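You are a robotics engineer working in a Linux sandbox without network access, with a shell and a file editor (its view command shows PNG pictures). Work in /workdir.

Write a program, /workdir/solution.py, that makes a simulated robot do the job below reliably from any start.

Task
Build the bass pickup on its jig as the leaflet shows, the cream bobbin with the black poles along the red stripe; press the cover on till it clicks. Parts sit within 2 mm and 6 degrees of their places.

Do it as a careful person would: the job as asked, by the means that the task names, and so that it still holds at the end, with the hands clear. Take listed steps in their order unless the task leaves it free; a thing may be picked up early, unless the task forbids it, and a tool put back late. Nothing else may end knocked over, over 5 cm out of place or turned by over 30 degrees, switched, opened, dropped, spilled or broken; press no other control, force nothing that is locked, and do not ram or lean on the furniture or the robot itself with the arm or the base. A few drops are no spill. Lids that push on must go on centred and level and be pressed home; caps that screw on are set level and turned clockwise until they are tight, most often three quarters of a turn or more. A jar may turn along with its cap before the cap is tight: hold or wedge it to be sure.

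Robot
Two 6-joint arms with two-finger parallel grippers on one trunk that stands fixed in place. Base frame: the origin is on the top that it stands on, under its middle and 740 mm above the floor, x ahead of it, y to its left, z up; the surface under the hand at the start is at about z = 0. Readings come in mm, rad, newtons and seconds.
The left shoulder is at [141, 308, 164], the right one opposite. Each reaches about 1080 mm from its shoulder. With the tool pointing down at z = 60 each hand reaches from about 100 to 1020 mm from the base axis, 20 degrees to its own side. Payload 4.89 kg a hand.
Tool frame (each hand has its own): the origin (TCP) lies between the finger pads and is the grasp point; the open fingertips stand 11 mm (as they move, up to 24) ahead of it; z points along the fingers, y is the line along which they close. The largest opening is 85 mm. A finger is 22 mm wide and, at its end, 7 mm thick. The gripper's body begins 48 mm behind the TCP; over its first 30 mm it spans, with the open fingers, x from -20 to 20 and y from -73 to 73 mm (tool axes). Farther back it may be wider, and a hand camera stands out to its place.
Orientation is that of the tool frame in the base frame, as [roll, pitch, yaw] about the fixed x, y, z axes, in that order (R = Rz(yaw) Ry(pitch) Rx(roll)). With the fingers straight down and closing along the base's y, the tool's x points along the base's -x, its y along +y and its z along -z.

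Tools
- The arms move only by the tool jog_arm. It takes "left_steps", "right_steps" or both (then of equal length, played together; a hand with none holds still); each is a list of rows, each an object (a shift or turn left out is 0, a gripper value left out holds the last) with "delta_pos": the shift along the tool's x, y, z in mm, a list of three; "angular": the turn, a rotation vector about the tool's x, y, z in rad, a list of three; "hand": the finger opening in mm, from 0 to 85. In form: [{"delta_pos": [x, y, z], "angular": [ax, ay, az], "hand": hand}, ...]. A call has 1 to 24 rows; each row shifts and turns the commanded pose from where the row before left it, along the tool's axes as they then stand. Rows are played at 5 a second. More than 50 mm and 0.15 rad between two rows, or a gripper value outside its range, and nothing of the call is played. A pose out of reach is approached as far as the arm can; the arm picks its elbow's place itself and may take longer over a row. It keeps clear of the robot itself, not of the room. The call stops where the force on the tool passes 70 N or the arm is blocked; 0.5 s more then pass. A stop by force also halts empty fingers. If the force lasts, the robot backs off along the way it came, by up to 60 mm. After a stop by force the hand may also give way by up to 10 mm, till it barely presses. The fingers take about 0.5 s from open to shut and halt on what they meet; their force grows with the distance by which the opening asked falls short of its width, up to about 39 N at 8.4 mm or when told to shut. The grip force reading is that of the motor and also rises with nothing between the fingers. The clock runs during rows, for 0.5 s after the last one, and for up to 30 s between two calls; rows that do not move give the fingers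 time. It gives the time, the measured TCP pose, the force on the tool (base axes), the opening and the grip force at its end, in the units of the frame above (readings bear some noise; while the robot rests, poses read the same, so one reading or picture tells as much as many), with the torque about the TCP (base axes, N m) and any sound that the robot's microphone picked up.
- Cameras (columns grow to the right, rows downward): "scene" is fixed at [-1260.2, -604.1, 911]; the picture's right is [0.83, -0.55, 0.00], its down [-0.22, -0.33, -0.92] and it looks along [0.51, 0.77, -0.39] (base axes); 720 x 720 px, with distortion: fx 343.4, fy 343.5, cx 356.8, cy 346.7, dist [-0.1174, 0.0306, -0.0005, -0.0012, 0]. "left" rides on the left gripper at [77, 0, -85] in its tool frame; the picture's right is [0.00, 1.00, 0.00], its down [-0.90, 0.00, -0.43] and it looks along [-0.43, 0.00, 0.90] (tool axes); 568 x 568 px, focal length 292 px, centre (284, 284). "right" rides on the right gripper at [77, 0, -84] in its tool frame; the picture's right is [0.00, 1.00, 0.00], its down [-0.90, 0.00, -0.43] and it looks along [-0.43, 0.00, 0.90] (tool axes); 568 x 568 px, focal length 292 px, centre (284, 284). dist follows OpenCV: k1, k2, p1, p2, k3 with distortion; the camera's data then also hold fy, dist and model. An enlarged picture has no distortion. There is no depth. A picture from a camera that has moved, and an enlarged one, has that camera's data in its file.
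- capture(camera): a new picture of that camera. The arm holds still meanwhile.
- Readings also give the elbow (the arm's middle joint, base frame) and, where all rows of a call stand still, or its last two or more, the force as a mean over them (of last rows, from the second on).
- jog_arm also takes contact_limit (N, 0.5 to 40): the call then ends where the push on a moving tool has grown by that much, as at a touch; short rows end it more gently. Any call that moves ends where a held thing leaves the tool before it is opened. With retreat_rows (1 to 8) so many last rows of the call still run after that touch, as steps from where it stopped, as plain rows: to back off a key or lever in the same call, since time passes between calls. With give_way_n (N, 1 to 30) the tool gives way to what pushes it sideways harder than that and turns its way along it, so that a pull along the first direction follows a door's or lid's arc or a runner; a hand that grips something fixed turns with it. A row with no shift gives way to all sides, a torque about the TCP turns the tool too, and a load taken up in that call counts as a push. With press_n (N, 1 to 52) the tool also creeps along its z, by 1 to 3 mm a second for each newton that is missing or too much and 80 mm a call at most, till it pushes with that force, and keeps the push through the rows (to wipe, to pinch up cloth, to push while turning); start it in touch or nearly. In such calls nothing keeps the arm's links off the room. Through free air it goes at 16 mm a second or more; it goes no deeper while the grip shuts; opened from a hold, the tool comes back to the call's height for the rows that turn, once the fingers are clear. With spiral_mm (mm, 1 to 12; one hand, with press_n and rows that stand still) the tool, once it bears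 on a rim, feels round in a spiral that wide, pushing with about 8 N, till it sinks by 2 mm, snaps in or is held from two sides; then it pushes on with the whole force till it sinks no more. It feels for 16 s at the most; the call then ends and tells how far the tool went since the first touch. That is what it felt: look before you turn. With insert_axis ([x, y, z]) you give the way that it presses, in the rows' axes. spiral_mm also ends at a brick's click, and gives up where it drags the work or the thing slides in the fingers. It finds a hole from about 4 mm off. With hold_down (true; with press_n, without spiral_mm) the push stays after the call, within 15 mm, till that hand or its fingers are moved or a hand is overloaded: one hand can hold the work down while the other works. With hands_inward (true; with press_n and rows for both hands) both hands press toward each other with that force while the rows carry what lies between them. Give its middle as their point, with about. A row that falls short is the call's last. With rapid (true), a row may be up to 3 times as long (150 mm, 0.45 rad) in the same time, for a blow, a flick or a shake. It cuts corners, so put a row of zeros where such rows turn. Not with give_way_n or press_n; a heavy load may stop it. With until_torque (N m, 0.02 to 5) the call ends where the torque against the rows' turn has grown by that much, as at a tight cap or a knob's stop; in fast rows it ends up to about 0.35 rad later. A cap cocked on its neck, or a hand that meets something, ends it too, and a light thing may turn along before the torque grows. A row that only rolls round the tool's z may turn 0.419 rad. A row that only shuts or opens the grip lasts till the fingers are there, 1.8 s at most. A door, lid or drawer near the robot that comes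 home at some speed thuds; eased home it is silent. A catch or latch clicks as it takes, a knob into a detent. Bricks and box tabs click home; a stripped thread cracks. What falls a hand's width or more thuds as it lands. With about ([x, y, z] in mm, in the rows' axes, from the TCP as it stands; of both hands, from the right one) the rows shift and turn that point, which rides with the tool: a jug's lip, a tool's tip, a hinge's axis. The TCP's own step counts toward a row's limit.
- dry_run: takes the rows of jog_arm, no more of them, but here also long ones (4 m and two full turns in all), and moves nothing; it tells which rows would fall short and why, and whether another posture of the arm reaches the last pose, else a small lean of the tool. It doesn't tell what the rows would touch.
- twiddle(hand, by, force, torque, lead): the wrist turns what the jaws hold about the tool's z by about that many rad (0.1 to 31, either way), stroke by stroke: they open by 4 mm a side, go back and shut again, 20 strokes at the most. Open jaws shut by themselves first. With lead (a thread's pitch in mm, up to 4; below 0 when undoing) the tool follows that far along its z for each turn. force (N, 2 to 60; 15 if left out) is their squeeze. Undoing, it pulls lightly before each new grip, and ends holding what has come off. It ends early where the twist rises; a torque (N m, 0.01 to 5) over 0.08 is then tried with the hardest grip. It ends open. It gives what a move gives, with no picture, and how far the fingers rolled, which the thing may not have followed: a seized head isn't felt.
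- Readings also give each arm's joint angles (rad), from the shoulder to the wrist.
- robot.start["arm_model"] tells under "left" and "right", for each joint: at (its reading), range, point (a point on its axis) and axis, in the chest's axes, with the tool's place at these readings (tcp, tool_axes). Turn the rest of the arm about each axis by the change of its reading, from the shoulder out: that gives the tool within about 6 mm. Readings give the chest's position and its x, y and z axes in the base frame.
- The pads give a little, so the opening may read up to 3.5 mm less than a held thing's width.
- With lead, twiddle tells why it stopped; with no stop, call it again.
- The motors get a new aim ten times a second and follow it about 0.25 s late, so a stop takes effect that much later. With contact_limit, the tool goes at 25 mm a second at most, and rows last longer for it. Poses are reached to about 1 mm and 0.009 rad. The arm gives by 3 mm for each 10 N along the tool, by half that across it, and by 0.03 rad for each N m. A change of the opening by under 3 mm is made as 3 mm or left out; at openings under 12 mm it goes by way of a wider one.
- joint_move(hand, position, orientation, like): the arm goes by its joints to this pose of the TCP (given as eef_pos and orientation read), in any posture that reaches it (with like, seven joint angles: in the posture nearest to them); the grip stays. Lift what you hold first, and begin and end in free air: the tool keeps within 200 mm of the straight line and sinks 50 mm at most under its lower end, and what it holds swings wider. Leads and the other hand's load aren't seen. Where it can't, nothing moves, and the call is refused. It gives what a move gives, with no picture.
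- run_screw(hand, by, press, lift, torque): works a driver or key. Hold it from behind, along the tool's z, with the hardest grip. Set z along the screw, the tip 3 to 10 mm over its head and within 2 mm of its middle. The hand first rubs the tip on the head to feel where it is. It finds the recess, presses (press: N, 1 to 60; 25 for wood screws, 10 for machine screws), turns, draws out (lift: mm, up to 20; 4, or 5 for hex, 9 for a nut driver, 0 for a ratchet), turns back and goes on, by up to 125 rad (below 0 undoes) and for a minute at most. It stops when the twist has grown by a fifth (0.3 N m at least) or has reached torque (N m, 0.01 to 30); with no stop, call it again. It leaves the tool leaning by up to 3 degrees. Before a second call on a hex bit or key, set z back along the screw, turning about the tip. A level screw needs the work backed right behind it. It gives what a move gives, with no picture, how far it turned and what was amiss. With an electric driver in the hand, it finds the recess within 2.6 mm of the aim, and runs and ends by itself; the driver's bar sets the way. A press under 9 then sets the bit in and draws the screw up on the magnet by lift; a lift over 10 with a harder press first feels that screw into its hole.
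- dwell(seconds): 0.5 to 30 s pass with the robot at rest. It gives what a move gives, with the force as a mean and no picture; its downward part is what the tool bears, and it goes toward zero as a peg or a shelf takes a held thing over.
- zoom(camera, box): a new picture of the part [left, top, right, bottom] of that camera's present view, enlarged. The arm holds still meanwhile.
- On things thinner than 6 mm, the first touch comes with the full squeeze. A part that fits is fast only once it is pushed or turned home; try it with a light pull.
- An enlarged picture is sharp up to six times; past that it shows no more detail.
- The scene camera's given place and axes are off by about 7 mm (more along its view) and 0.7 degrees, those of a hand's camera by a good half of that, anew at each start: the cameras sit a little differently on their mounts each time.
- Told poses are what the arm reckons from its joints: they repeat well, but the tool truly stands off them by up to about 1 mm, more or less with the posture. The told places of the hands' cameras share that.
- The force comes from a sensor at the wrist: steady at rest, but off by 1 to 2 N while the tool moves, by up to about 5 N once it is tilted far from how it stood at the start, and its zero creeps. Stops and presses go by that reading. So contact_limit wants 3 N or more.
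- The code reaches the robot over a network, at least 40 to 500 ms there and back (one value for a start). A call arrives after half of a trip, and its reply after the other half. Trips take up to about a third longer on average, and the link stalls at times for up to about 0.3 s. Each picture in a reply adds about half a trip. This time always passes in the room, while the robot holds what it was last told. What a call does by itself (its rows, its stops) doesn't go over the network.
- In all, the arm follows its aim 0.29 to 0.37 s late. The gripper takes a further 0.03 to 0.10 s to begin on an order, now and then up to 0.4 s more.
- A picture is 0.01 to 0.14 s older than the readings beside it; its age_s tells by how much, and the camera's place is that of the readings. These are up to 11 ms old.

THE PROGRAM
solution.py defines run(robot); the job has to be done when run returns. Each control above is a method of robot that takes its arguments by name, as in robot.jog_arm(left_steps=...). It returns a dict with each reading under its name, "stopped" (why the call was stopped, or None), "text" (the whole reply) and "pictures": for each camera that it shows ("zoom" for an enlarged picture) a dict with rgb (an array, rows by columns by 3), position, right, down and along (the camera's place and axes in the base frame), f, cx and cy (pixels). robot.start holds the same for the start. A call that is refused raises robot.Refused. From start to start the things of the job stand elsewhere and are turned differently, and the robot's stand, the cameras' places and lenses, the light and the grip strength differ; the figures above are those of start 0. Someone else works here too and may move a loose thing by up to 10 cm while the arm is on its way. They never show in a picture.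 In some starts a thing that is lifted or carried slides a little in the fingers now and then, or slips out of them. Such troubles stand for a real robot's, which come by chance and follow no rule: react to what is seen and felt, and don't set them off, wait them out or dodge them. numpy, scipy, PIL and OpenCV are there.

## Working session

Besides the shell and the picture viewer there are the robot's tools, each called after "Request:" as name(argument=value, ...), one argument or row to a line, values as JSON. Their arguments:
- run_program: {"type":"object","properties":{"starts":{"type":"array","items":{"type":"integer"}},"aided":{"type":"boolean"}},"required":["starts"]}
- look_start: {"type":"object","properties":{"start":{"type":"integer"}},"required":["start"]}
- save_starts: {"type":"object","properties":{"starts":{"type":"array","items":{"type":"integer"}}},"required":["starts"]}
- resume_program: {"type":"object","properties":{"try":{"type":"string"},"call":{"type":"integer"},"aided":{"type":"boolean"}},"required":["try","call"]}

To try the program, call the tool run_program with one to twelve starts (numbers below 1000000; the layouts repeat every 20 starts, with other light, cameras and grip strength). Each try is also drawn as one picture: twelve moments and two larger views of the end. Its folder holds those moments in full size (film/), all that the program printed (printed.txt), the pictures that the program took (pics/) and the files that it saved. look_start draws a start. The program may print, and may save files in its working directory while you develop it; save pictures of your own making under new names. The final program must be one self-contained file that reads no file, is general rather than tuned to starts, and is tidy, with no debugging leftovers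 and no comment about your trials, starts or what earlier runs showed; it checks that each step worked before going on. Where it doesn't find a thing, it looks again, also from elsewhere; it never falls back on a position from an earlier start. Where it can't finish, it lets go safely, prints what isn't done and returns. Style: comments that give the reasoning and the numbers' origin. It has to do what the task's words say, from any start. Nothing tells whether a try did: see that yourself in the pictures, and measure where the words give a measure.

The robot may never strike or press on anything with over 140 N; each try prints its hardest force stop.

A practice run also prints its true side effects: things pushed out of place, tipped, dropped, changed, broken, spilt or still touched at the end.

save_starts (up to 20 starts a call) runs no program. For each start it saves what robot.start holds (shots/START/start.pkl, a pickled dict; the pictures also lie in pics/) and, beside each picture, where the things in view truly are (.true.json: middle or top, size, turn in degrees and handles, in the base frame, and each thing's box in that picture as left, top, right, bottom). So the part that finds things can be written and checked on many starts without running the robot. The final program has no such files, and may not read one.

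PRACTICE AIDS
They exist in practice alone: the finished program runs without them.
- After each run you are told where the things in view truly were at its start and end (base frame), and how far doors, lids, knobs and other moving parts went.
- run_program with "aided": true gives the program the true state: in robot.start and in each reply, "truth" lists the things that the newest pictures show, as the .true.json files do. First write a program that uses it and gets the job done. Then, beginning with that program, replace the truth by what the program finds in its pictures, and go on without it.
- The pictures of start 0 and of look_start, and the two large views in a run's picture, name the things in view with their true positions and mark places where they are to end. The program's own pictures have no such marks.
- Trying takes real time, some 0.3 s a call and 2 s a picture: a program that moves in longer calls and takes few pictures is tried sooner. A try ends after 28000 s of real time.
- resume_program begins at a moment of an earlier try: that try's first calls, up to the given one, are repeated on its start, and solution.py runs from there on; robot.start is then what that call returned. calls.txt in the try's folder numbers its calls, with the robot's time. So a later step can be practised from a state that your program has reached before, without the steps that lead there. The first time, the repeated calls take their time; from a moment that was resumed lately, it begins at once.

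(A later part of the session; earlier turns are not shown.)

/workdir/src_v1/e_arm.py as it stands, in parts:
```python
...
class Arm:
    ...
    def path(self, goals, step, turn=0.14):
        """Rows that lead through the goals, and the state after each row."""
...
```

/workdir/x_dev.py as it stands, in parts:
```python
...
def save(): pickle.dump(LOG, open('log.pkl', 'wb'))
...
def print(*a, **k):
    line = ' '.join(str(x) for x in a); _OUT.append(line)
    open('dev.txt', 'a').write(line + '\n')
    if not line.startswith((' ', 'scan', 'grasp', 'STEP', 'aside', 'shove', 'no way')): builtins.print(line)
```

View /workdir/m2.png

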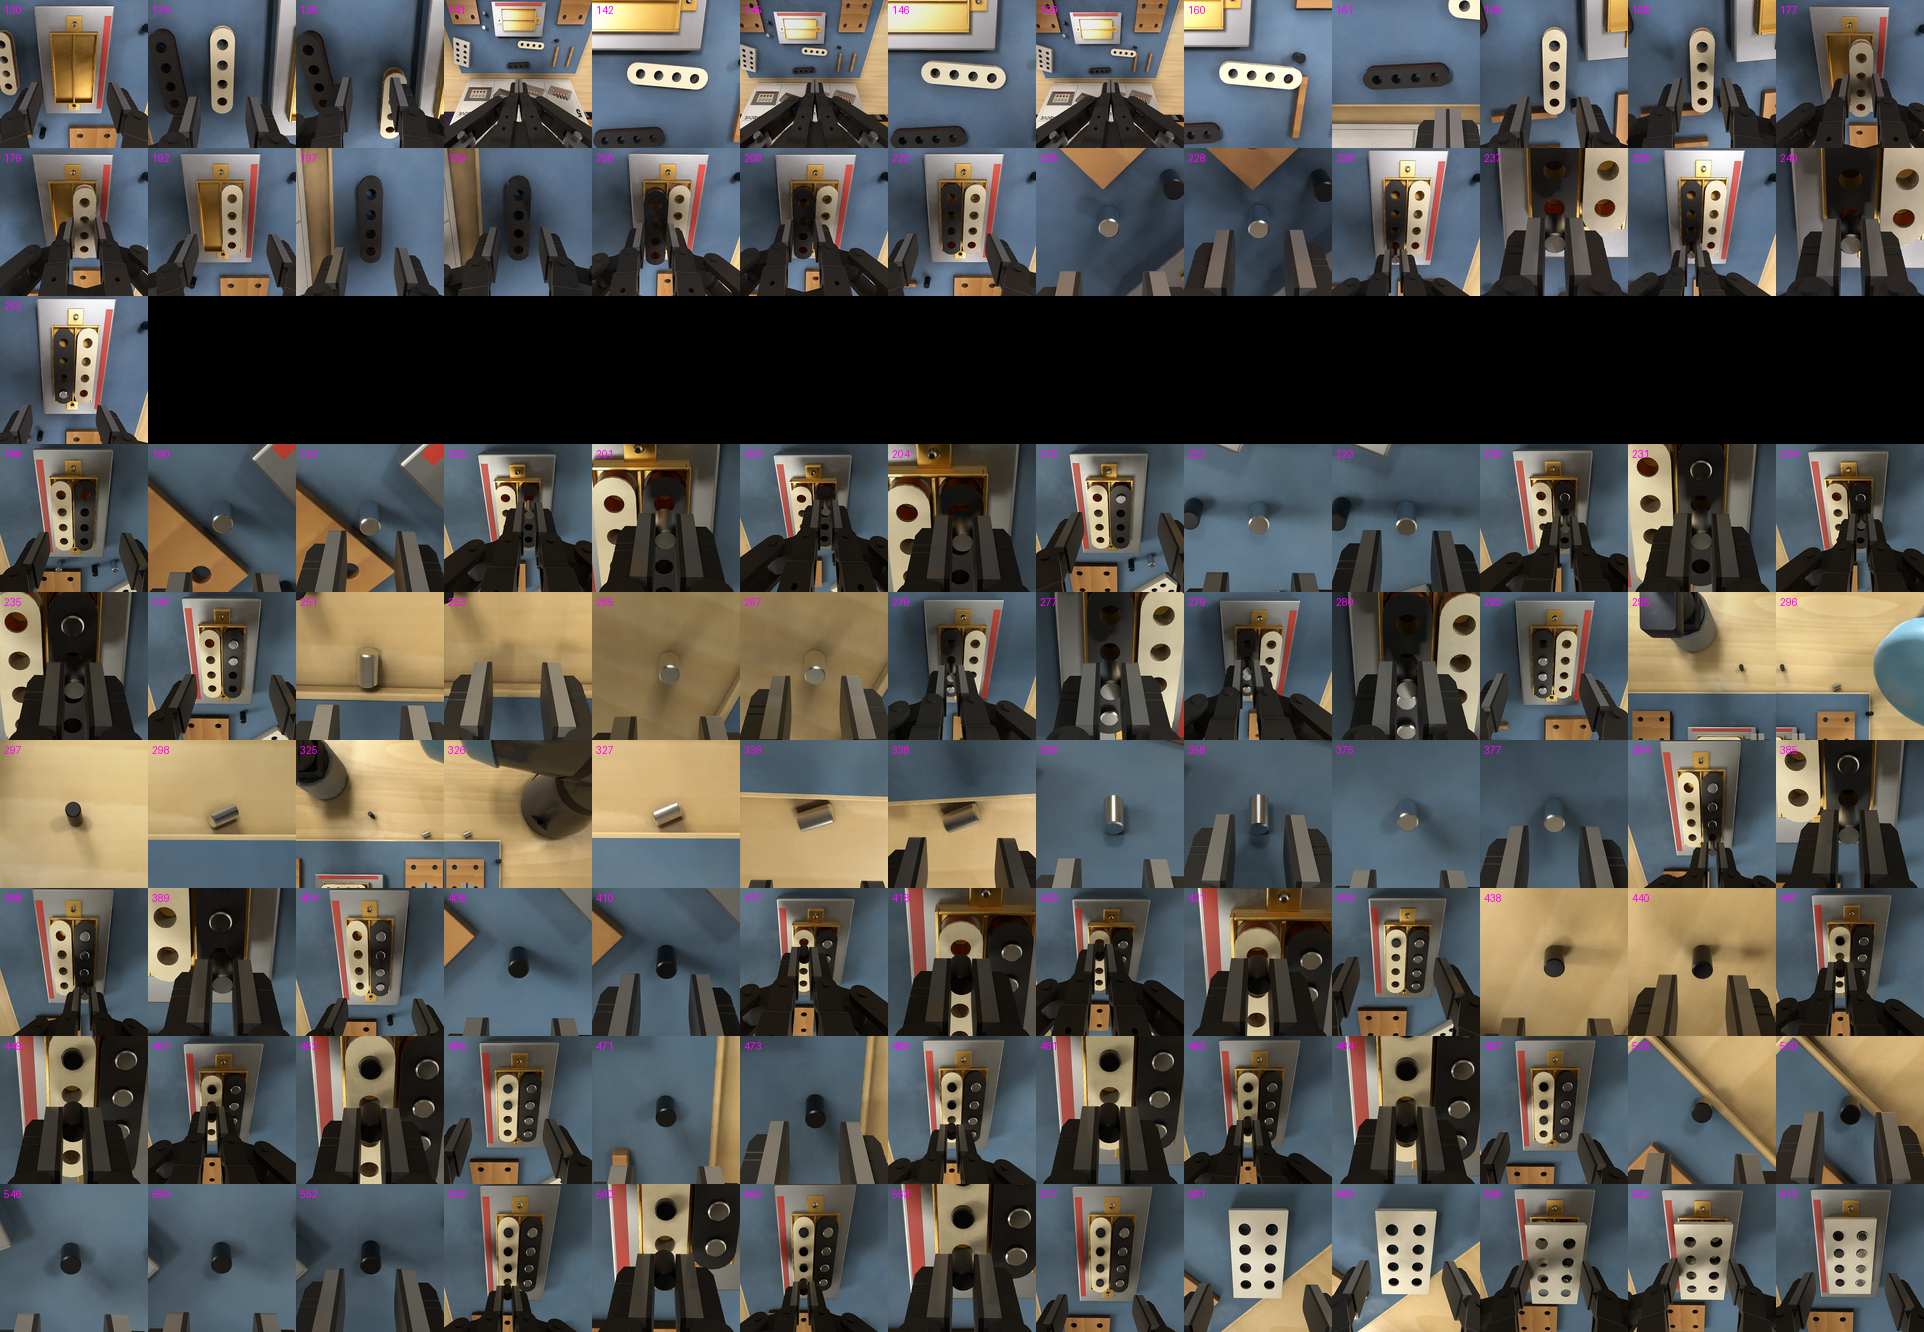

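Request:
run_program(
  starts=[500,501,504,505,507,508,509,511,522,526,535,538],
)

```text
start 500: the program ran to its end; ended at 2594 s after 2165 calls; force stops 0; side effects: none; picture: runs/040_start500/film.png
truly, at the start (base frame, mm): brass baseplate middle [310.0, 225.0, 22.0], turned -90.0 degrees; cream wound bobbin middle [290.0, 70.0, 16.0], turned -93.0 degrees; black pole piece middle [246.0, 329.0, 9.0], turned -68.0 degrees; black pole piece middle [290.0, 317.0, 9.0], turned 93.0 degrees; black wound bobbin middle [340.0, 70.0, 16.0], turned -87.0 degrees; silver pole piece middle [286.0, -228.0, 9.0], turned -149.0 degrees; silver pole piece middle [326.0, -207.0, 9.0], turned -51.0 degrees; pickup cover middle [317.0, -132.0, 14.0], turned -21.0 degrees; leaflet middle [493.0, 65.0, 133.0], turned -91.0 degrees; board wiper middle [750.0, 0.0, 75.0], turned -10.0 degrees; blue parts board middle [235.0, 70.0, 9.0], turned -90.0 degrees; pickup jig middle [205.0, 70.0, 23.0], turned -90.0 degrees; drum tension gauge middle [760.0, 260.0, 112.0], turned -90.0 degrees
truly, at the end (base frame, mm): brass baseplate middle [208.0, 60.0, 34.0], turned -92.0 degrees; cream wound bobbin middle [197.0, 95.0, 43.0], turned 88.0 degrees; black pole piece middle [41.0, 100.0, 9.0], turned -1.0 degrees; black pole piece middle [95.0, 90.0, 18.0], turned 8.0 degrees; black wound bobbin middle [224.0, 60.0, 42.0], turned -92.0 degrees; silver pole piece middle [154.0, -189.0, 9.0], turned 158.0 degrees; silver pole piece middle [286.0, -228.0, 9.0], turned -149.0 degrees; pickup cover middle [318.0, -132.0, 14.0], turned -21.0 degrees
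the black bobbin will not go in; trying again
the black bobbin will not go in; trying again
the black bobbin will not go in; trying again
stopped in row 16 (left hand): the held thing left the tool; the commanded pose is now the measured one; trying again
the black bobbin is not in its seat; trying again
there is no room to take the bobbin; trying again
there is no room to take the bobbin; trying again
this bobbin has the other colour; trying again
this bobbin has the other colour; trying again
there is no room to take the bobbin; trying again
there is no room to take the bobbin; trying again
there is no room to take the bobbin; trying again
there is no room to take the bobbin; trying again
Stopped: there is no room to take the bobbin
Not done: black bobbin, silver pole, silver pole, silver pole, silver pole, black pole, black pole, black pole, black pole, cover

start 501: the program ran to its end; ended at 642 s after 471 calls; force stops 0; side effects: none; picture: runs/040_start501/film.png
truly, at the start (base frame, mm): brass baseplate middle [360.0, 175.0, 22.0], turned -90.0 degrees; cream wound bobbin middle [340.0, 20.0, 16.0], turned -93.0 degrees; black pole piece middle [16.0, 167.0, 9.0], turned -67.0 degrees; black wound bobbin middle [417.0, -18.0, 16.0], turned 69.0 degrees; silver pole piece middle [85.0, -156.0, 9.0], turned -56.0 degrees; silver pole piece middle [251.0, -242.0, 9.0], turned -46.0 degrees; pickup cover middle [344.0, -125.0, 14.0], turned -74.0 degrees; leaflet middle [563.0, 9.0, 133.0], turned -91.0 degrees; drum tension gauge middle [810.0, 210.0, 112.0], turned -90.0 degrees; blue parts board middle [285.0, 20.0, 9.0], turned -90.0 degrees; pickup jig middle [255.0, 20.0, 23.0], turned -90.0 degrees; drum key middle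 [779.0, 349.0, 66.0], turned -70.0 degrees; glockenspiel middle [840.0, 650.0, 80.0], turned -90.0 degrees
truly, at the end (base frame, mm): brass baseplate middle [255.0, 19.0, 34.0], turned -90.0 degrees; cream wound bobbin middle [244.0, 19.0, 39.0], turned -90.0 degrees; black pole piece middle [244.0, 48.0, 41.0], turned 33.0 degrees; black pole piece middle [244.0, -9.0, 41.0], turned -56.0 degrees; black pole piece middle [244.0, 10.0, 41.0], turned -89.0 degrees; black pole piece middle [244.0, 28.0, 41.0], turned 101.0 degrees; black wound bobbin middle [267.0, 19.0, 39.0], turned -90.0 degrees; silver pole piece middle [267.0, 10.0, 41.0], turned -11.0 degrees; silver pole piece middle [267.0, 48.0, 41.0], turned 74.0 degrees; silver pole piece middle [267.0, 29.0, 41.0], turned -77.0 degrees; silver pole piece middle [267.0, -9.0, 41.0], turned 18.0 degrees; pickup cover middle [255.0, 19.0, 43.0], turned -90.0 degrees
the pole is no longer where it was; trying again
The pickup is built.

start 504: the program ran to its end; ended at 746 s after 534 calls; force stops 0; side effects: none; picture: runs/040_start504/film.png
truly, at the start (base frame, mm): brass baseplate middle [310.0, 125.0, 22.0], turned -90.0 degrees; cream wound bobbin middle [290.0, -30.0, 16.0], turned -93.0 degrees; black wound bobbin middle [328.0, -156.0, 16.0], turned 10.0 degrees; pickup cover middle [341.0, -220.0, 14.0], turned 6.0 degrees; drum key middle [729.0, 299.0, 66.0], turned -70.0 degrees; drum tension gauge middle [760.0, 160.0, 112.0], turned -90.0 degrees; board wiper middle [750.0, -100.0, 75.0], turned -10.0 degrees; leaflet middle [510.0, -23.0, 133.0], turned -88.0 degrees; glockenspiel middle [790.0, 600.0, 80.0], turned -90.0 degrees
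truly, at the end (base frame, mm): brass baseplate middle [205.0, -29.0, 34.0], turned -90.0 degrees; cream wound bobbin middle [194.0, -29.0, 39.0], turned -90.0 degrees; black pole piece middle [194.0, -38.0, 41.0], turned 34.0 degrees; black pole piece middle [194.0, -57.0, 41.0], turned 59.0 degrees; black pole piece middle [194.0, 0.0, 41.0], turned 112.0 degrees; black pole piece middle [194.0, -19.0, 41.0], turned -82.0 degrees; black wound bobbin middle [217.0, -29.0, 39.0], turned -90.0 degrees; silver pole piece middle [217.0, -19.0, 41.0], turned -178.0 degrees; silver pole piece middle [217.0, -38.0, 41.0], turned 21.0 degrees; silver pole piece middle [217.0, -57.0, 41.0], turned -79.0 degrees; silver pole piece middle [217.0, 0.0, 41.0], turned 148.0 degrees; pickup cover middle [205.0, -29.0, 43.0], turned 90.0 degrees
The pickup is built.

start 505: the program ran to its end; ended at 592 s after 449 calls; force stops 0; side effects: none; picture: runs/040_start505/film.png
truly, at the start (base frame, mm): brass baseplate middle [410.0, 225.0, 22.0], turned -90.0 degrees; cream wound bobbin middle [398.0, 85.0, 16.0], turned 92.0 degrees; black pole piece middle [201.0, 89.0, 18.0], turned -30.0 degrees; black pole piece middle [341.0, 208.0, 18.0], turned 136.0 degrees; black pole piece middle [216.0, 19.0, 18.0], turned 141.0 degrees; black pole piece middle [278.0, 337.0, 9.0], turned 172.0 degrees; black wound bobbin middle [460.0, 31.0, 16.0], turned 112.0 degrees; silver pole piece middle [261.0, -18.0, 18.0], turned 19.0 degrees; silver pole piece middle [278.0, -147.0, 18.0], turned 58.0 degrees; silver pole piece middle [334.0, -158.0, 18.0], turned -18.0 degrees; pickup cover middle [444.0, -90.0, 14.0], turned -176.0 degrees; leaflet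 middle [614.0, -28.0, 133.0], turned -91.0 degrees; pickup jig middle [305.0, 70.0, 23.0], turned -90.0 degrees; blue parts board middle [335.0, 70.0, 9.0], turned -90.0 degrees; drum key middle [829.0, 399.0, 66.0], turned -70.0 degrees
truly, at the end (base frame, mm): brass baseplate middle [305.0, 70.0, 34.0], turned -90.0 degrees; cream wound bobbin middle [293.0, 71.0, 39.0], turned -90.0 degrees; black pole piece middle [293.0, 80.0, 41.0], turned -78.0 degrees; black pole piece middle [293.0, 61.0, 41.0], turned 71.0 degrees; black pole piece middle [293.0, 99.0, 41.0], turned 98.0 degrees; black pole piece middle [294.0, 42.0, 41.0], turned 82.0 degrees; black wound bobbin middle [317.0, 71.0, 39.0], turned -90.0 degrees; silver pole piece middle [317.0, 99.0, 41.0], turned 17.0 degrees; silver pole piece middle [317.0, 61.0, 41.0], turned 13.0 degrees; silver pole piece middle [317.0, 80.0, 41.0], turned -170.0 degrees; silver pole piece middle [317.0, 42.0, 41.0], turned -56.0 degrees; pickup cover middle [305.0, 70.0, 43.0], turned 90.0 degrees
The pickup is built.

start 507: the program ran to its end; ended at 713 s after 608 calls; force stops 0; side effects: none; picture: runs/040_start507/film.png
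truly, at the start (base frame, mm): brass baseplate middle [410.0, 175.0, 22.0], turned -90.0 degrees; cream wound bobbin middle [458.0, -10.0, 16.0], turned 58.0 degrees; black pole piece middle [375.0, 298.0, 9.0], turned -162.0 degrees; black wound bobbin middle [440.0, -108.0, 16.0], turned -87.0 degrees; silver pole piece middle [369.0, 90.0, 18.0], turned -52.0 degrees; pickup cover middle [374.0, -154.0, 14.0], turned -112.0 degrees; leaflet middle [603.0, 48.0, 133.0], turned -90.0 degrees; drum key middle [829.0, 349.0, 66.0], turned -70.0 degrees; drum tension gauge middle [860.0, 210.0, 112.0], turned -90.0 degrees; blue parts board middle [335.0, 20.0, 9.0], turned -90.0 degrees; pickup jig middle [305.0, 20.0, 23.0], turned -90.0 degrees; board wiper middle [850.0, -50.0, 75.0], turned -10.0 degrees
truly, at the end (base frame, mm): brass baseplate middle [305.0, 20.0, 34.0], turned -90.0 degrees; cream wound bobbin middle [294.0, 20.0, 39.0], turned -90.0 degrees; black pole piece middle [294.0, 11.0, 41.0], turned -13.0 degrees; black pole piece middle [294.0, 30.0, 41.0], turned -79.0 degrees; black pole piece middle [294.0, 49.0, 41.0], turned -57.0 degrees; black pole piece middle [294.0, -8.0, 41.0], turned 103.0 degrees; black wound bobbin middle [317.0, 20.0, 39.0], turned -90.0 degrees; silver pole piece middle [317.0, -8.0, 41.0], turned -34.0 degrees; silver pole piece middle [317.0, 49.0, 41.0], turned -10.0 degrees; silver pole piece middle [317.0, 11.0, 41.0], turned 32.0 degrees; silver pole piece middle [317.0, 30.0, 41.0], turned 104.0 degrees; pickup cover middle [305.0, 20.0, 43.0], turned -90.0 degrees
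stopped in row 5 (right hand): the held thing left the tool; the commanded pose is now the measured one; trying again
the bobbin is no longer where it was; trying again
stopped in row 6 (right hand): the held thing left the tool; the commanded pose is now the measured one; trying again
the black bobbin is not in its seat; trying again
there is no room to take the bobbin; trying again
there is no room to take the bobbin; trying again
The pickup is built.

start 508: the program ran to its end; ended at 827 s after 633 calls; force stops 0; side effects: none; picture: runs/040_start508/film.png
truly, at the start (base frame, mm): brass baseplate middle [410.0, 225.0, 22.0], turned -90.0 degrees; cream wound bobbin middle [390.0, 70.0, 16.0], turned -93.0 degrees; black pole piece middle [329.0, 256.0, 18.0], turned 176.0 degrees; black pole piece middle [366.0, 141.0, 18.0], turned 117.0 degrees; black wound bobbin middle [440.0, 70.0, 16.0], turned -87.0 degrees; silver pole piece middle [296.0, 167.0, 18.0], turned -126.0 degrees; silver pole piece middle [335.0, 214.0, 18.0], turned 75.0 degrees; pickup cover middle [447.0, -102.0, 14.0], turned 78.0 degrees; leaflet middle [601.0, 12.0, 133.0], turned -89.0 degrees; board wiper middle [850.0, 0.0, 75.0], turned -10.0 degrees; blue parts board middle [335.0, 70.0, 9.0], turned -90.0 degrees; pickup jig middle [305.0, 70.0, 23.0], turned -90.0 degrees; drum key middle [829.0, 399.0, 66.0], turned -70.0 degrees
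truly, at the end (base frame, mm): brass baseplate middle [305.0, 70.0, 34.0], turned -90.0 degrees; cream wound bobbin middle [293.0, 70.0, 39.0], turned -90.0 degrees; black pole piece middle [293.0, 42.0, 41.0], turned -78.0 degrees; black pole piece middle [293.0, 80.0, 41.0], turned 77.0 degrees; black pole piece middle [293.0, 61.0, 41.0], turned -38.0 degrees; black pole piece middle [293.0, 99.0, 41.0], turned 52.0 degrees; black wound bobbin middle [317.0, 70.0, 39.0], turned -90.0 degrees; silver pole piece middle [317.0, 61.0, 41.0], turned 55.0 degrees; silver pole piece middle [317.0, 99.0, 41.0], turned -170.0 degrees; silver pole piece middle [317.0, 42.0, 41.0], turned -166.0 degrees; silver pole piece middle [317.0, 80.0, 41.0], turned 14.0 degrees; pickup cover middle [305.0, 70.0, 43.0], turned 90.0 degrees
stopped in row 6 (left hand): the held thing left the tool; the commanded pose is now the measured one; trying again
the bobbin is no longer where it was; trying again
stopped in row 13 (left hand): the held thing left the tool; the commanded pose is now the measured one; trying again
stopped in row 9 (left hand): the held thing left the tool; the commanded pose is now the measured one; trying again
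this pole has the other colour; trying again
The pickup is built.

start 509: the program ran to its end; ended at 583 s after 366 calls; force stops 0; side effects: none; picture: runs/040_start509/film.png
truly, at the start (base frame, mm): brass baseplate middle [410.0, 225.0, 22.0], turned -90.0 degrees; cream wound bobbin middle [390.0, 70.0, 16.0], turned -93.0 degrees; black pole piece middle [365.0, 197.0, 18.0], turned 160.0 degrees; black pole piece middle [407.0, 326.0, 9.0], turned 19.0 degrees; black wound bobbin middle [446.0, 22.0, 16.0], turned -100.0 degrees; silver pole piece middle [330.0, 269.0, 18.0], turned 174.0 degrees; pickup cover middle [440.0, -138.0, 14.0], turned 8.0 degrees; leaflet middle [609.0, 62.0, 133.0], turned -91.0 degrees; board wiper middle [850.0, 0.0, 75.0], turned -10.0 degrees; blue parts board middle [335.0, 70.0, 9.0], turned -90.0 degrees; pickup jig middle [305.0, 70.0, 23.0], turned -90.0 degrees; drum key middle [829.0, 399.0, 66.0], turned -70.0 degrees
truly, at the end (base frame, mm): brass baseplate middle [306.0, 70.0, 34.0], turned -90.0 degrees; cream wound bobbin middle [294.0, 70.0, 39.0], turned -90.0 degrees; black pole piece middle [365.0, 197.0, 18.0], turned 160.0 degrees; black pole piece middle [254.0, 30.0, 18.0], turned 64.0 degrees; black pole piece middle [407.0, 326.0, 9.0], turned 19.0 degrees; black wound bobbin middle [318.0, 69.0, 39.0], turned -90.0 degrees; silver pole piece middle [318.0, 79.0, 41.0], turned -159.0 degrees; silver pole piece middle [318.0, 41.0, 41.0], turned 76.0 degrees; silver pole piece middle [318.0, 60.0, 41.0], turned 58.0 degrees; silver pole piece middle [317.0, 98.0, 41.0], turned 165.0 degrees; pickup cover middle [440.0, -138.0, 14.0], turned 8.0 degrees
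stopped in row 6 (left hand): the held thing left the tool; the commanded pose is now the measured one; trying again
this pole has the other colour; trying again
the pole is no longer where it was; trying again
this pole has the other colour; trying again
the pole is no longer where it was; trying again
the pole is no longer where it was; trying again
the pole is no longer where it was; trying again
the pole is no longer where it was; trying again
the pole is no longer where it was; trying again
the pole is no longer where it was; trying again
the pole is no longer where it was; trying again
the pole is no longer where it was; trying again
the pole is no longer where it was; trying again
Stopped: the pole is no longer where it was
Not done: black pole, black pole, black pole, black pole, cover

start 511: the program ran to its end; ended at 676 s after 492 calls; force stops 0; side effects: none; picture: runs/040_start511/film.png
truly, at the start (base frame, mm): brass baseplate middle [310.0, 175.0, 22.0], turned -90.0 degrees; cream wound bobbin middle [371.0, 126.0, 16.0], turned -98.0 degrees; black wound bobbin middle [340.0, 20.0, 16.0], turned -87.0 degrees; pickup cover middle [334.0, -114.0, 14.0], turned -170.0 degrees; drum key middle [729.0, 349.0, 66.0], turned -70.0 degrees; leaflet middle [505.0, 20.0, 133.0], turned -90.0 degrees; board wiper middle [750.0, -50.0, 75.0], turned -10.0 degrees; drum tension gauge middle [760.0, 210.0, 112.0], turned -90.0 degrees; glockenspiel middle [790.0, 650.0, 80.0], turned -90.0 degrees
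truly, at the end (base frame, mm): brass baseplate middle [206.0, 19.0, 34.0], turned -90.0 degrees; cream wound bobbin middle [194.0, 19.0, 39.0], turned -90.0 degrees; black pole piece middle [194.0, 10.0, 41.0], turned -13.0 degrees; black pole piece middle [193.0, -10.0, 41.0], turned -145.0 degrees; black pole piece middle [194.0, 48.0, 41.0], turned -112.0 degrees; black pole piece middle [194.0, 29.0, 41.0], turned 107.0 degrees; black wound bobbin middle [217.0, 19.0, 39.0], turned -90.0 degrees; silver pole piece middle [217.0, 47.0, 41.0], turned -26.0 degrees; silver pole piece middle [217.0, -9.0, 41.0], turned 78.0 degrees; silver pole piece middle [217.0, 9.0, 41.0], turned 30.0 degrees; silver pole piece middle [217.0, 28.0, 41.0], turned 124.0 degrees; pickup cover middle [206.0, 19.0, 43.0], turned 90.0 degrees
the pole is no longer where it was; trying again
The pickup is built.

start 522: the program ran to its end; ended at 812 s after 663 calls; force stops 0; side effects: none; picture: runs/040_start522/film.png
truly, at the start (base frame, mm): brass baseplate middle [360.0, 175.0, 22.0], turned -90.0 degrees; cream wound bobbin middle [340.0, 20.0, 16.0], turned -93.0 degrees; black wound bobbin middle [390.0, 20.0, 16.0], turned -87.0 degrees; pickup cover middle [347.0, -174.0, 14.0], turned -18.0 degrees; leaflet middle [550.0, 24.0, 133.0], turned -90.0 degrees; drum key middle [779.0, 349.0, 66.0], turned -70.0 degrees; blue parts board middle [285.0, 20.0, 9.0], turned -90.0 degrees; drum tension gauge middle [810.0, 210.0, 112.0], turned -90.0 degrees; pickup jig middle [255.0, 20.0, 23.0], turned -90.0 degrees; glockenspiel middle [840.0, 650.0, 80.0], turned -90.0 degrees
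truly, at the end (base frame, mm): brass baseplate middle [255.0, 20.0, 34.0], turned -90.0 degrees; cream wound bobbin middle [244.0, 21.0, 39.0], turned -90.0 degrees; black pole piece middle [244.0, 30.0, 41.0], turned -80.0 degrees; black pole piece middle [244.0, 11.0, 41.0], turned 115.0 degrees; black pole piece middle [244.0, -8.0, 41.0], turned -43.0 degrees; black pole piece middle [244.0, 49.0, 41.0], turned 166.0 degrees; black wound bobbin middle [267.0, 21.0, 39.0], turned -90.0 degrees; silver pole piece middle [267.0, -8.0, 41.0], turned -9.0 degrees; silver pole piece middle [267.0, 49.0, 41.0], turned 170.0 degrees; silver pole piece middle [267.0, 30.0, 41.0], turned 79.0 degrees; silver pole piece middle [267.0, 11.0, 41.0], turned 132.0 degrees; pickup cover middle [255.0, 20.0, 43.0], turned -90.0 degrees
this bobbin has the other colour; trying again
this bobbin has the other colour; trying again
The pickup is built.

start 526: the program ran to its end; ended at 620 s after 463 calls; force stops 0; side effects: none; picture: runs/040_start526/film.png
truly, at the start (base frame, mm): brass baseplate middle [410.0, 125.0, 22.0], turned -90.0 degrees; cream wound bobbin middle [390.0, -30.0, 16.0], turned -93.0 degrees; black wound bobbin middle [467.0, -79.0, 16.0], turned 71.0 degrees; silver pole piece middle [443.0, -295.0, 9.0], turned -53.0 degrees; pickup cover middle [441.0, -177.0, 14.0], turned 24.0 degrees; leaflet middle [610.0, -36.0, 133.0], turned -89.0 degrees; drum key middle [829.0, 299.0, 66.0], turned -70.0 degrees; drum tension gauge middle [860.0, 160.0, 112.0], turned -90.0 degrees; board wiper middle [850.0, -100.0, 75.0], turned -10.0 degrees
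truly, at the end (base frame, mm): brass baseplate middle [306.0, -31.0, 34.0], turned -90.0 degrees; cream wound bobbin middle [294.0, -31.0, 39.0], turned -90.0 degrees; black pole piece middle [294.0, -59.0, 41.0], turned -58.0 degrees; black pole piece middle [294.0, -2.0, 41.0], turned 82.0 degrees; black pole piece middle [294.0, -40.0, 41.0], turned 101.0 degrees; black pole piece middle [294.0, -21.0, 41.0], turned 81.0 degrees; black wound bobbin middle [317.0, -30.0, 39.0], turned -90.0 degrees; silver pole piece middle [318.0, -2.0, 41.0], turned -80.0 degrees; silver pole piece middle [318.0, -40.0, 41.0], turned 40.0 degrees; silver pole piece middle [317.0, -21.0, 41.0], turned 83.0 degrees; silver pole piece middle [317.0, -59.0, 41.0], turned 34.0 degrees; pickup cover middle [306.0, -31.0, 43.0], turned -90.0 degrees
The pickup is built.

start 535: the program ran to its end; ended at 658 s after 499 calls; force stops 0; side effects: none; picture: runs/040_start535/film.png
truly, at the start (base frame, mm): brass baseplate middle [410.0, 225.0, 22.0], turned -90.0 degrees; cream wound bobbin middle [401.0, 19.0, 16.0], turned 175.0 degrees; black wound bobbin middle [473.0, 36.0, 16.0], turned -87.0 degrees; silver pole piece middle [349.0, -214.0, 9.0], turned 5.0 degrees; silver pole piece middle [229.0, -24.0, 14.0], turned 11.0 degrees; silver pole piece middle [352.0, -181.0, 9.0], turned 98.0 degrees; pickup cover middle [444.0, -71.0, 14.0], turned -139.0 degrees; leaflet middle [608.0, 61.0, 133.0], turned -91.0 degrees; drum key middle [829.0, 399.0, 66.0], turned -70.0 degrees; board wiper middle [850.0, 0.0, 75.0], turned -10.0 degrees; blue parts board middle [335.0, 70.0, 9.0], turned -90.0 degrees; pickup jig middle [305.0, 70.0, 23.0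], turned -90.0 degrees; drum tension gauge middle [860.0, 260.0, 112.0], turned -90.0 degrees
truly, at the end (base frame, mm): brass baseplate middle [305.0, 69.0, 34.0], turned -90.0 degrees; cream wound bobbin middle [293.0, 69.0, 39.0], turned -90.0 degrees; black pole piece middle [294.0, 98.0, 41.0], turned -147.0 degrees; black pole piece middle [293.0, 78.0, 41.0], turned -56.0 degrees; black pole piece middle [294.0, 41.0, 41.0], turned 136.0 degrees; black pole piece middle [293.0, 59.0, 41.0], turned -80.0 degrees; black wound bobbin middle [317.0, 69.0, 39.0], turned -90.0 degrees; silver pole piece middle [316.0, 79.0, 41.0], turned 56.0 degrees; silver pole piece middle [316.0, 40.0, 41.0], turned 76.0 degrees; silver pole piece middle [316.0, 97.0, 41.0], turned -22.0 degrees; silver pole piece middle [316.0, 59.0, 41.0], turned 55.0 degrees; pickup cover middle [305.0, 69.0, 43.0], turned 90.0 degrees
The pickup is built.

start 538: the program ran to its end; ended at 645 s after 445 calls; force stops 0; side effects: none; picture: runs/040_start538/film.png
truly, at the start (base frame, mm): brass baseplate middle [360.0, 175.0, 22.0], turned -90.0 degrees; cream wound bobbin middle [340.0, 20.0, 16.0], turned -93.0 degrees; black pole piece middle [406.0, 282.0, 9.0], turned 29.0 degrees; black wound bobbin middle [428.0, 36.0, 16.0], turned -93.0 degrees; pickup cover middle [404.0, -134.0, 14.0], turned -113.0 degrees; leaflet middle [555.0, 20.0, 133.0], turned -90.0 degrees; drum tension gauge middle [810.0, 210.0, 112.0], turned -90.0 degrees; board wiper middle [800.0, -50.0, 75.0], turned -10.0 degrees; drum key middle [779.0, 349.0, 66.0], turned -70.0 degrees; blue parts board middle [285.0, 20.0, 9.0], turned -90.0 degrees; pickup jig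 middle [255.0, 20.0, 23.0], turned -90.0 degrees
truly, at the end (base frame, mm): brass baseplate middle [255.0, 19.0, 34.0], turned -90.0 degrees; cream wound bobbin middle [243.0, 19.0, 39.0], turned -90.0 degrees; black pole piece middle [243.0, 29.0, 41.0], turned -81.0 degrees; black pole piece middle [243.0, 10.0, 41.0], turned 22.0 degrees; black pole piece middle [243.0, 48.0, 41.0], turned 146.0 degrees; black pole piece middle [243.0, -10.0, 41.0], turned -59.0 degrees; black wound bobbin middle [267.0, 19.0, 39.0], turned -90.0 degrees; silver pole piece middle [267.0, 10.0, 41.0], turned -170.0 degrees; silver pole piece middle [267.0, 48.0, 41.0], turned -59.0 degrees; silver pole piece middle [266.0, -9.0, 41.0], turned -168.0 degrees; silver pole piece middle [267.0, 29.0, 41.0], turned -11.0 degrees; pickup cover middle [255.0, 19.0, 43.0], turned -90.0 degrees
The pickup is built.
```

```bash
cd /workdir && cat > mont.py <<'E'
import sys,glob,os
from PIL import Image, ImageDraw
run,lo,hi,W,out=sys.argv[1],int(sys.argv[2]),int(sys.argv[3]),int(sys.argv[4]),sys.argv[5]
num=lambda f:int(os.path.basename(f).split('_')[0])
fs=sorted((f for f in glob.glob('runs/%s/pics/*.png'%run) if lo<=num(f)<=hi and 'scene' not in f),key=num)
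S=1900//W; H=(len(fs)+W-1)//W
m=Image.new('RGB',(W*S,H*S))
for i,f in enumerate(fs):
    im=Image.open(f).convert('RGB').resize((S,S),Image.LANCZOS)
    ImageDraw.Draw(im).text((4,4),str(num(f)),fill=(255,0,255))
    m.paste(im,((i%W)*S,(i//W)*S))
m.save(out); print(len(fs))
E
python3 mont.py 040_start500 85 330 8 m1.png; python3 mont.py 040_start509 280 600 9 m2.png
```

```text
30
33
```

View /workdir/m1.png

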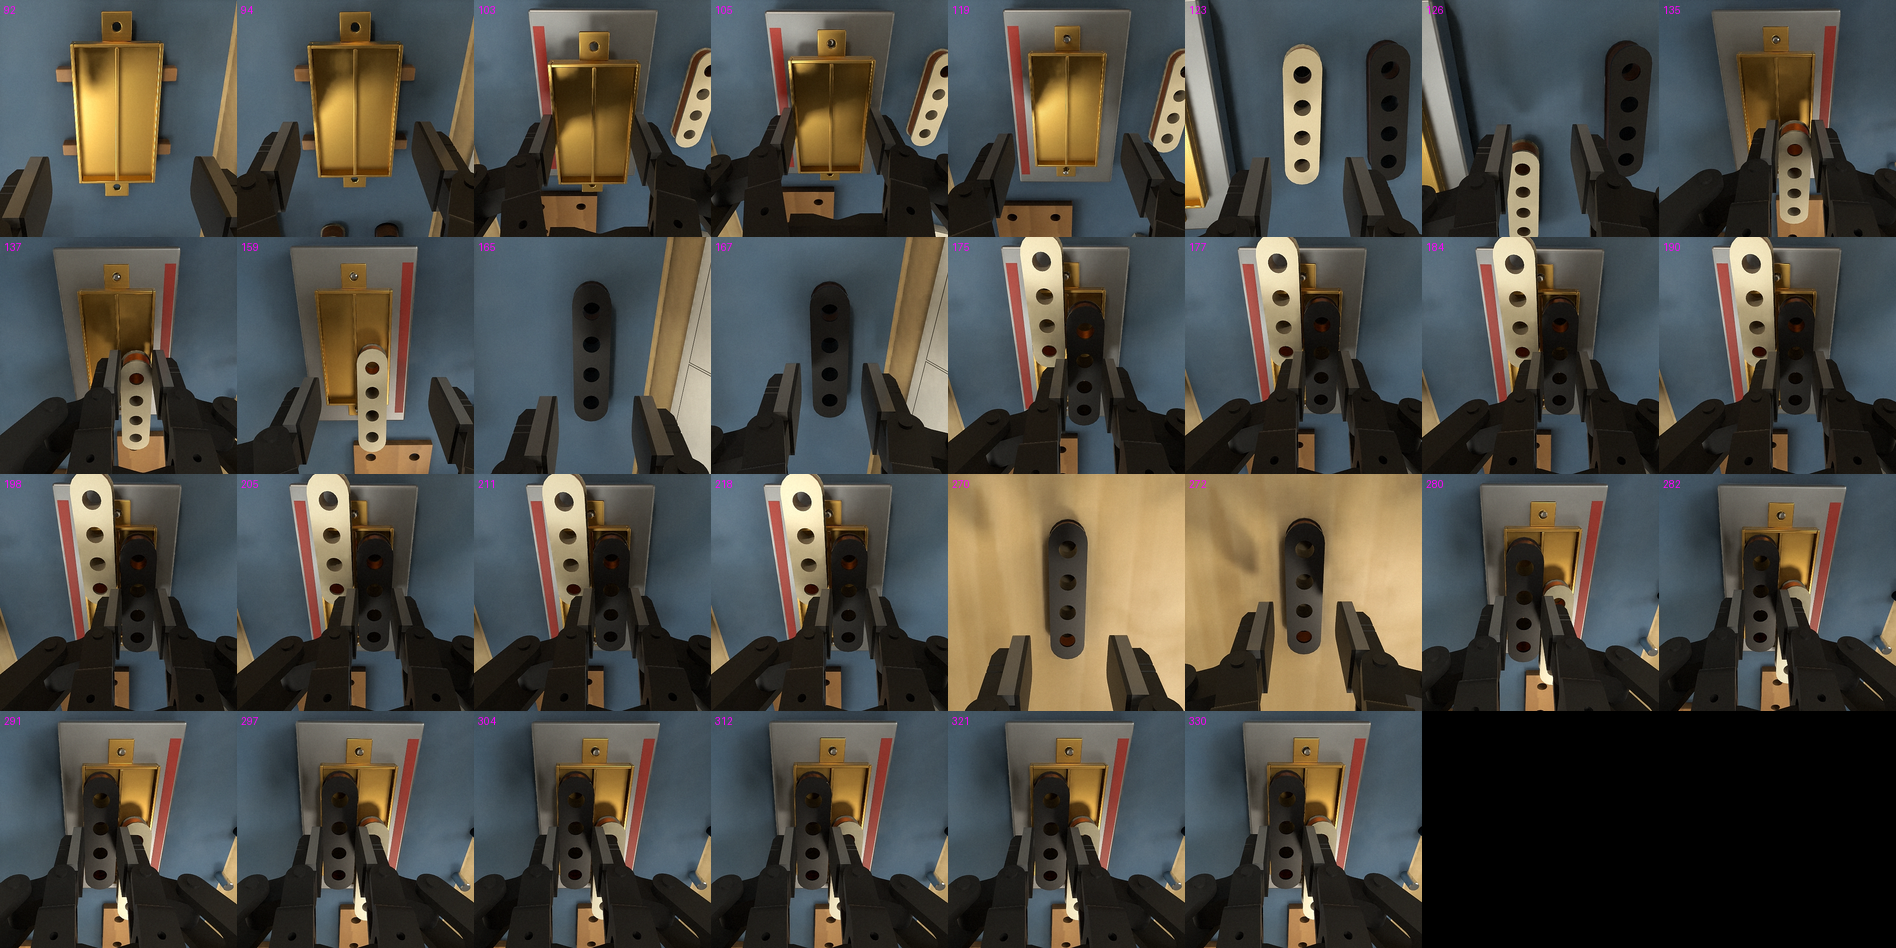

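View /workdir/m2.png

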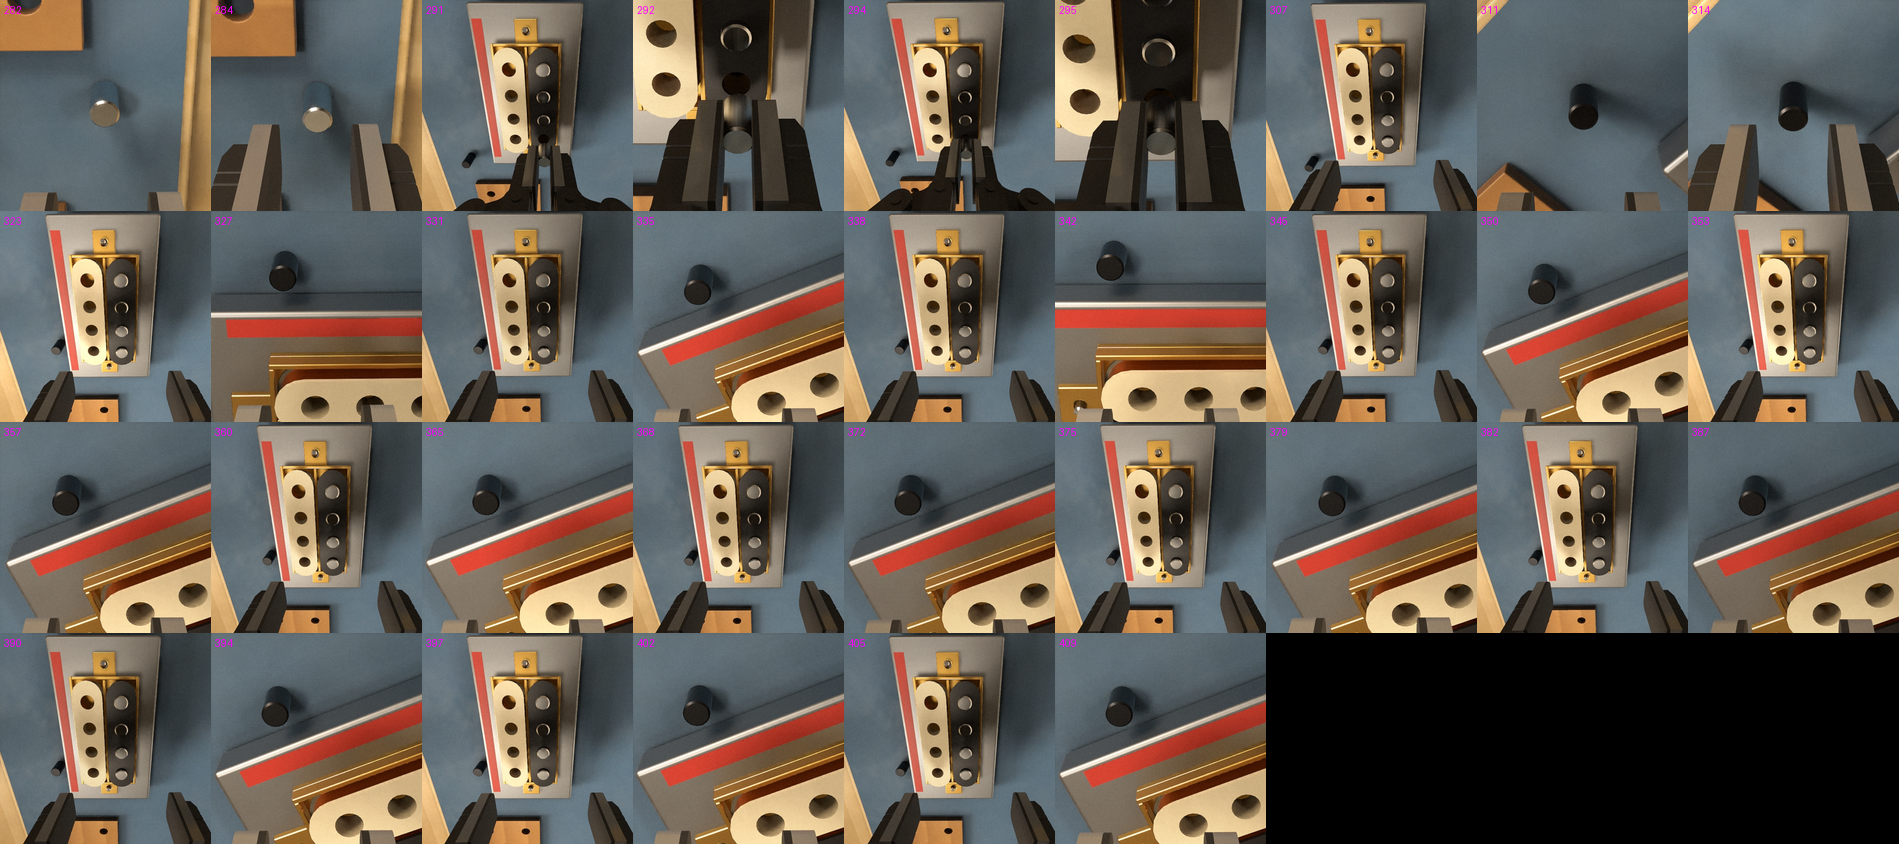

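```bash
cd /workdir && sed -n 126,151p solution.py; sed -n 663,723p solution.py; python3 mont.py 040_start522 24 215 10 m1.png
```

```text
def bobbin_edges():
    length, width, top = BOBBIN
    x, r = (length - width) / 2, width / 2
    return np.vstack([segment((-x, -r, top), (x, -r, top), 3), segment((x, r, top), (-x, r, top), 3),
                      arc(x, 0, top, r, 12, -math.pi / 2, math.pi),
                      arc(-x, 0, top, r, 12, math.pi / 2, math.pi)]
                     + [hole(at, 0, top, BOBBIN_HOLE) for at in HOLES])


def cover_edges():
    length, width, top = COVER
    return np.vstack([rectangle(0, 0, top, length, width, 3)]
                     + [hole(x, y, top, COVER_HOLE, 12) for x in HOLES for y in (-ROW, ROW)])


def baseplate_edges():
    length, width, top = TRAY
    edges = [rectangle(0, 0, top, length, width, 3)]
    for side in (-1, 1):
        edges.append(rectangle(0, side * ROW, top, length - 2 * WALL, 1.5 * WALL - width / 2, 4))
        root, end, y = side * (length / 2 + 4), side * EAR_SPAN / 2, side * EAR_WIDTH / 2
        corners = [(root, -y, FLOOR), (end, -y, FLOOR), (end, y, FLOOR), (root, y, FLOOR)]
        edges += [segment(a, b, 1.5) for a, b in zip(corners, corners[1:])]
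        edges.append(hole(side * PIN_X, 0, FLOOR, EAR_HOLE))
    return np.vstack(edges)

def bobbin_shade(view, pose):
    """Above 0 for the cream bobbin, below for the black one, from its top between the holes."""
    between = np.array([[[x, y, BOBBIN[2]] for x in (-19, 0, 19) for y in (-6, 0, 6)]])
    return math.log(np.median(view.grey(pose @ between)) / 100)


def copper_end(view, pose):
    """1 or -1: the end of a bobbin at which the winding shows inside the last hole."""
    eye, red = pose.inverse() @ view.camera.p, in_red(view).tone[..., 0]

    def lining(end):
        x = end * HOLES[-1]
        far = math.atan2(-eye[1], x - eye[0])
        wall = np.array([arc(x, 0, BOBBIN[2] - depth, BOBBIN_HOLE / 2, 7, far - 0.8, 1.6)[:, :3]
                         for depth in (3, 4.5, 6)])
        return np.median(sample(red, view.project(pose @ wall)))

    return max((1, -1), key=lining)


def flat_candidates(view, kind):
    """(score, pose) of the likeliest places for a flat part in a wide view."""
    middle = view.on_plane(np.array([0.5, 0.35]) * len(view.open), BOARD_TOP)
    allowed = None
    if kind is BASEPLATE:
        # Its straight edges could be anything's, but brass is yellower than any wood:
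        # green over blue is 0.5 or more in tone, the table's and the holders' under 0.46.
        yellow = cv2.blur(view.tone[..., 1] - view.tone[..., 2], (9, 9))
        limit = np.percentile(yellow[view.open > 0], 90) + 0.1

        def allowed(places):
            return sample(yellow, view.project(places)) > limit
    return matches(view, kind.edges, Pose.of(*middle), 1.1 * view.camera.p[2], np.arange(36) * math.pi / 36,
                   cell=2.0, allowed=allowed, count=3)


def find_flat(view, bench, kind, guess, radius, turn):
    """The best (support, pose) of a flat part near a guess, in an enlarged view. It may
    lie on any level from the table to the jig, or aslant across the board's edge."""
    turns = np.arange(-turn, turn + 0.01, 0.035)
    rough = []
    for z in (guess.p[2], *np.arange(0, JIG_TOP + 10, 4.5)):
        start = Pose(view.on_plane(view.project(guess.p), z), guess.R)
        # A row of holes also fits one hole off, so the search goes that far along it.
        rough += matches(view, kind.edges, start, 22, turns,
                         allowed=lambda places: np.abs((start.inverse() @ places)[..., 1]) < radius)
    best = (0.0, guess)
    for _, pose in sorted(rough, key=lambda found: -found[0])[:3]:
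        # A wide reach finds a tilted part, but may be drawn off by other edges.
        for start in (pose, refine([view], kind.edges, pose, FREE, 3.0)):
            fit = refine([view], kind.edges, start, FREE, 1.0)
            best = max(best, (support(view, kind.edges, fit), fit), key=lambda found: found[0])
    # One picture tells height and tilt only roughly, so flat on a known level is preferred.
    score, pose = best
    level = min(bench.LEVELS, key=lambda z: abs(z - pose.p[2]))
    top = view.on_plane(view.project(pose @ [0, 0, kind.size[2]]), level + kind.size[2])
    flat = refine([view], kind.edges, Pose.of(*top[:2], level, pose.yaw), LEVEL, reach=1.5)
    flat_score = support(view, kind.edges, flat)
    return (flat_score, flat) if flat_score > score - 0.12 else best


82
```

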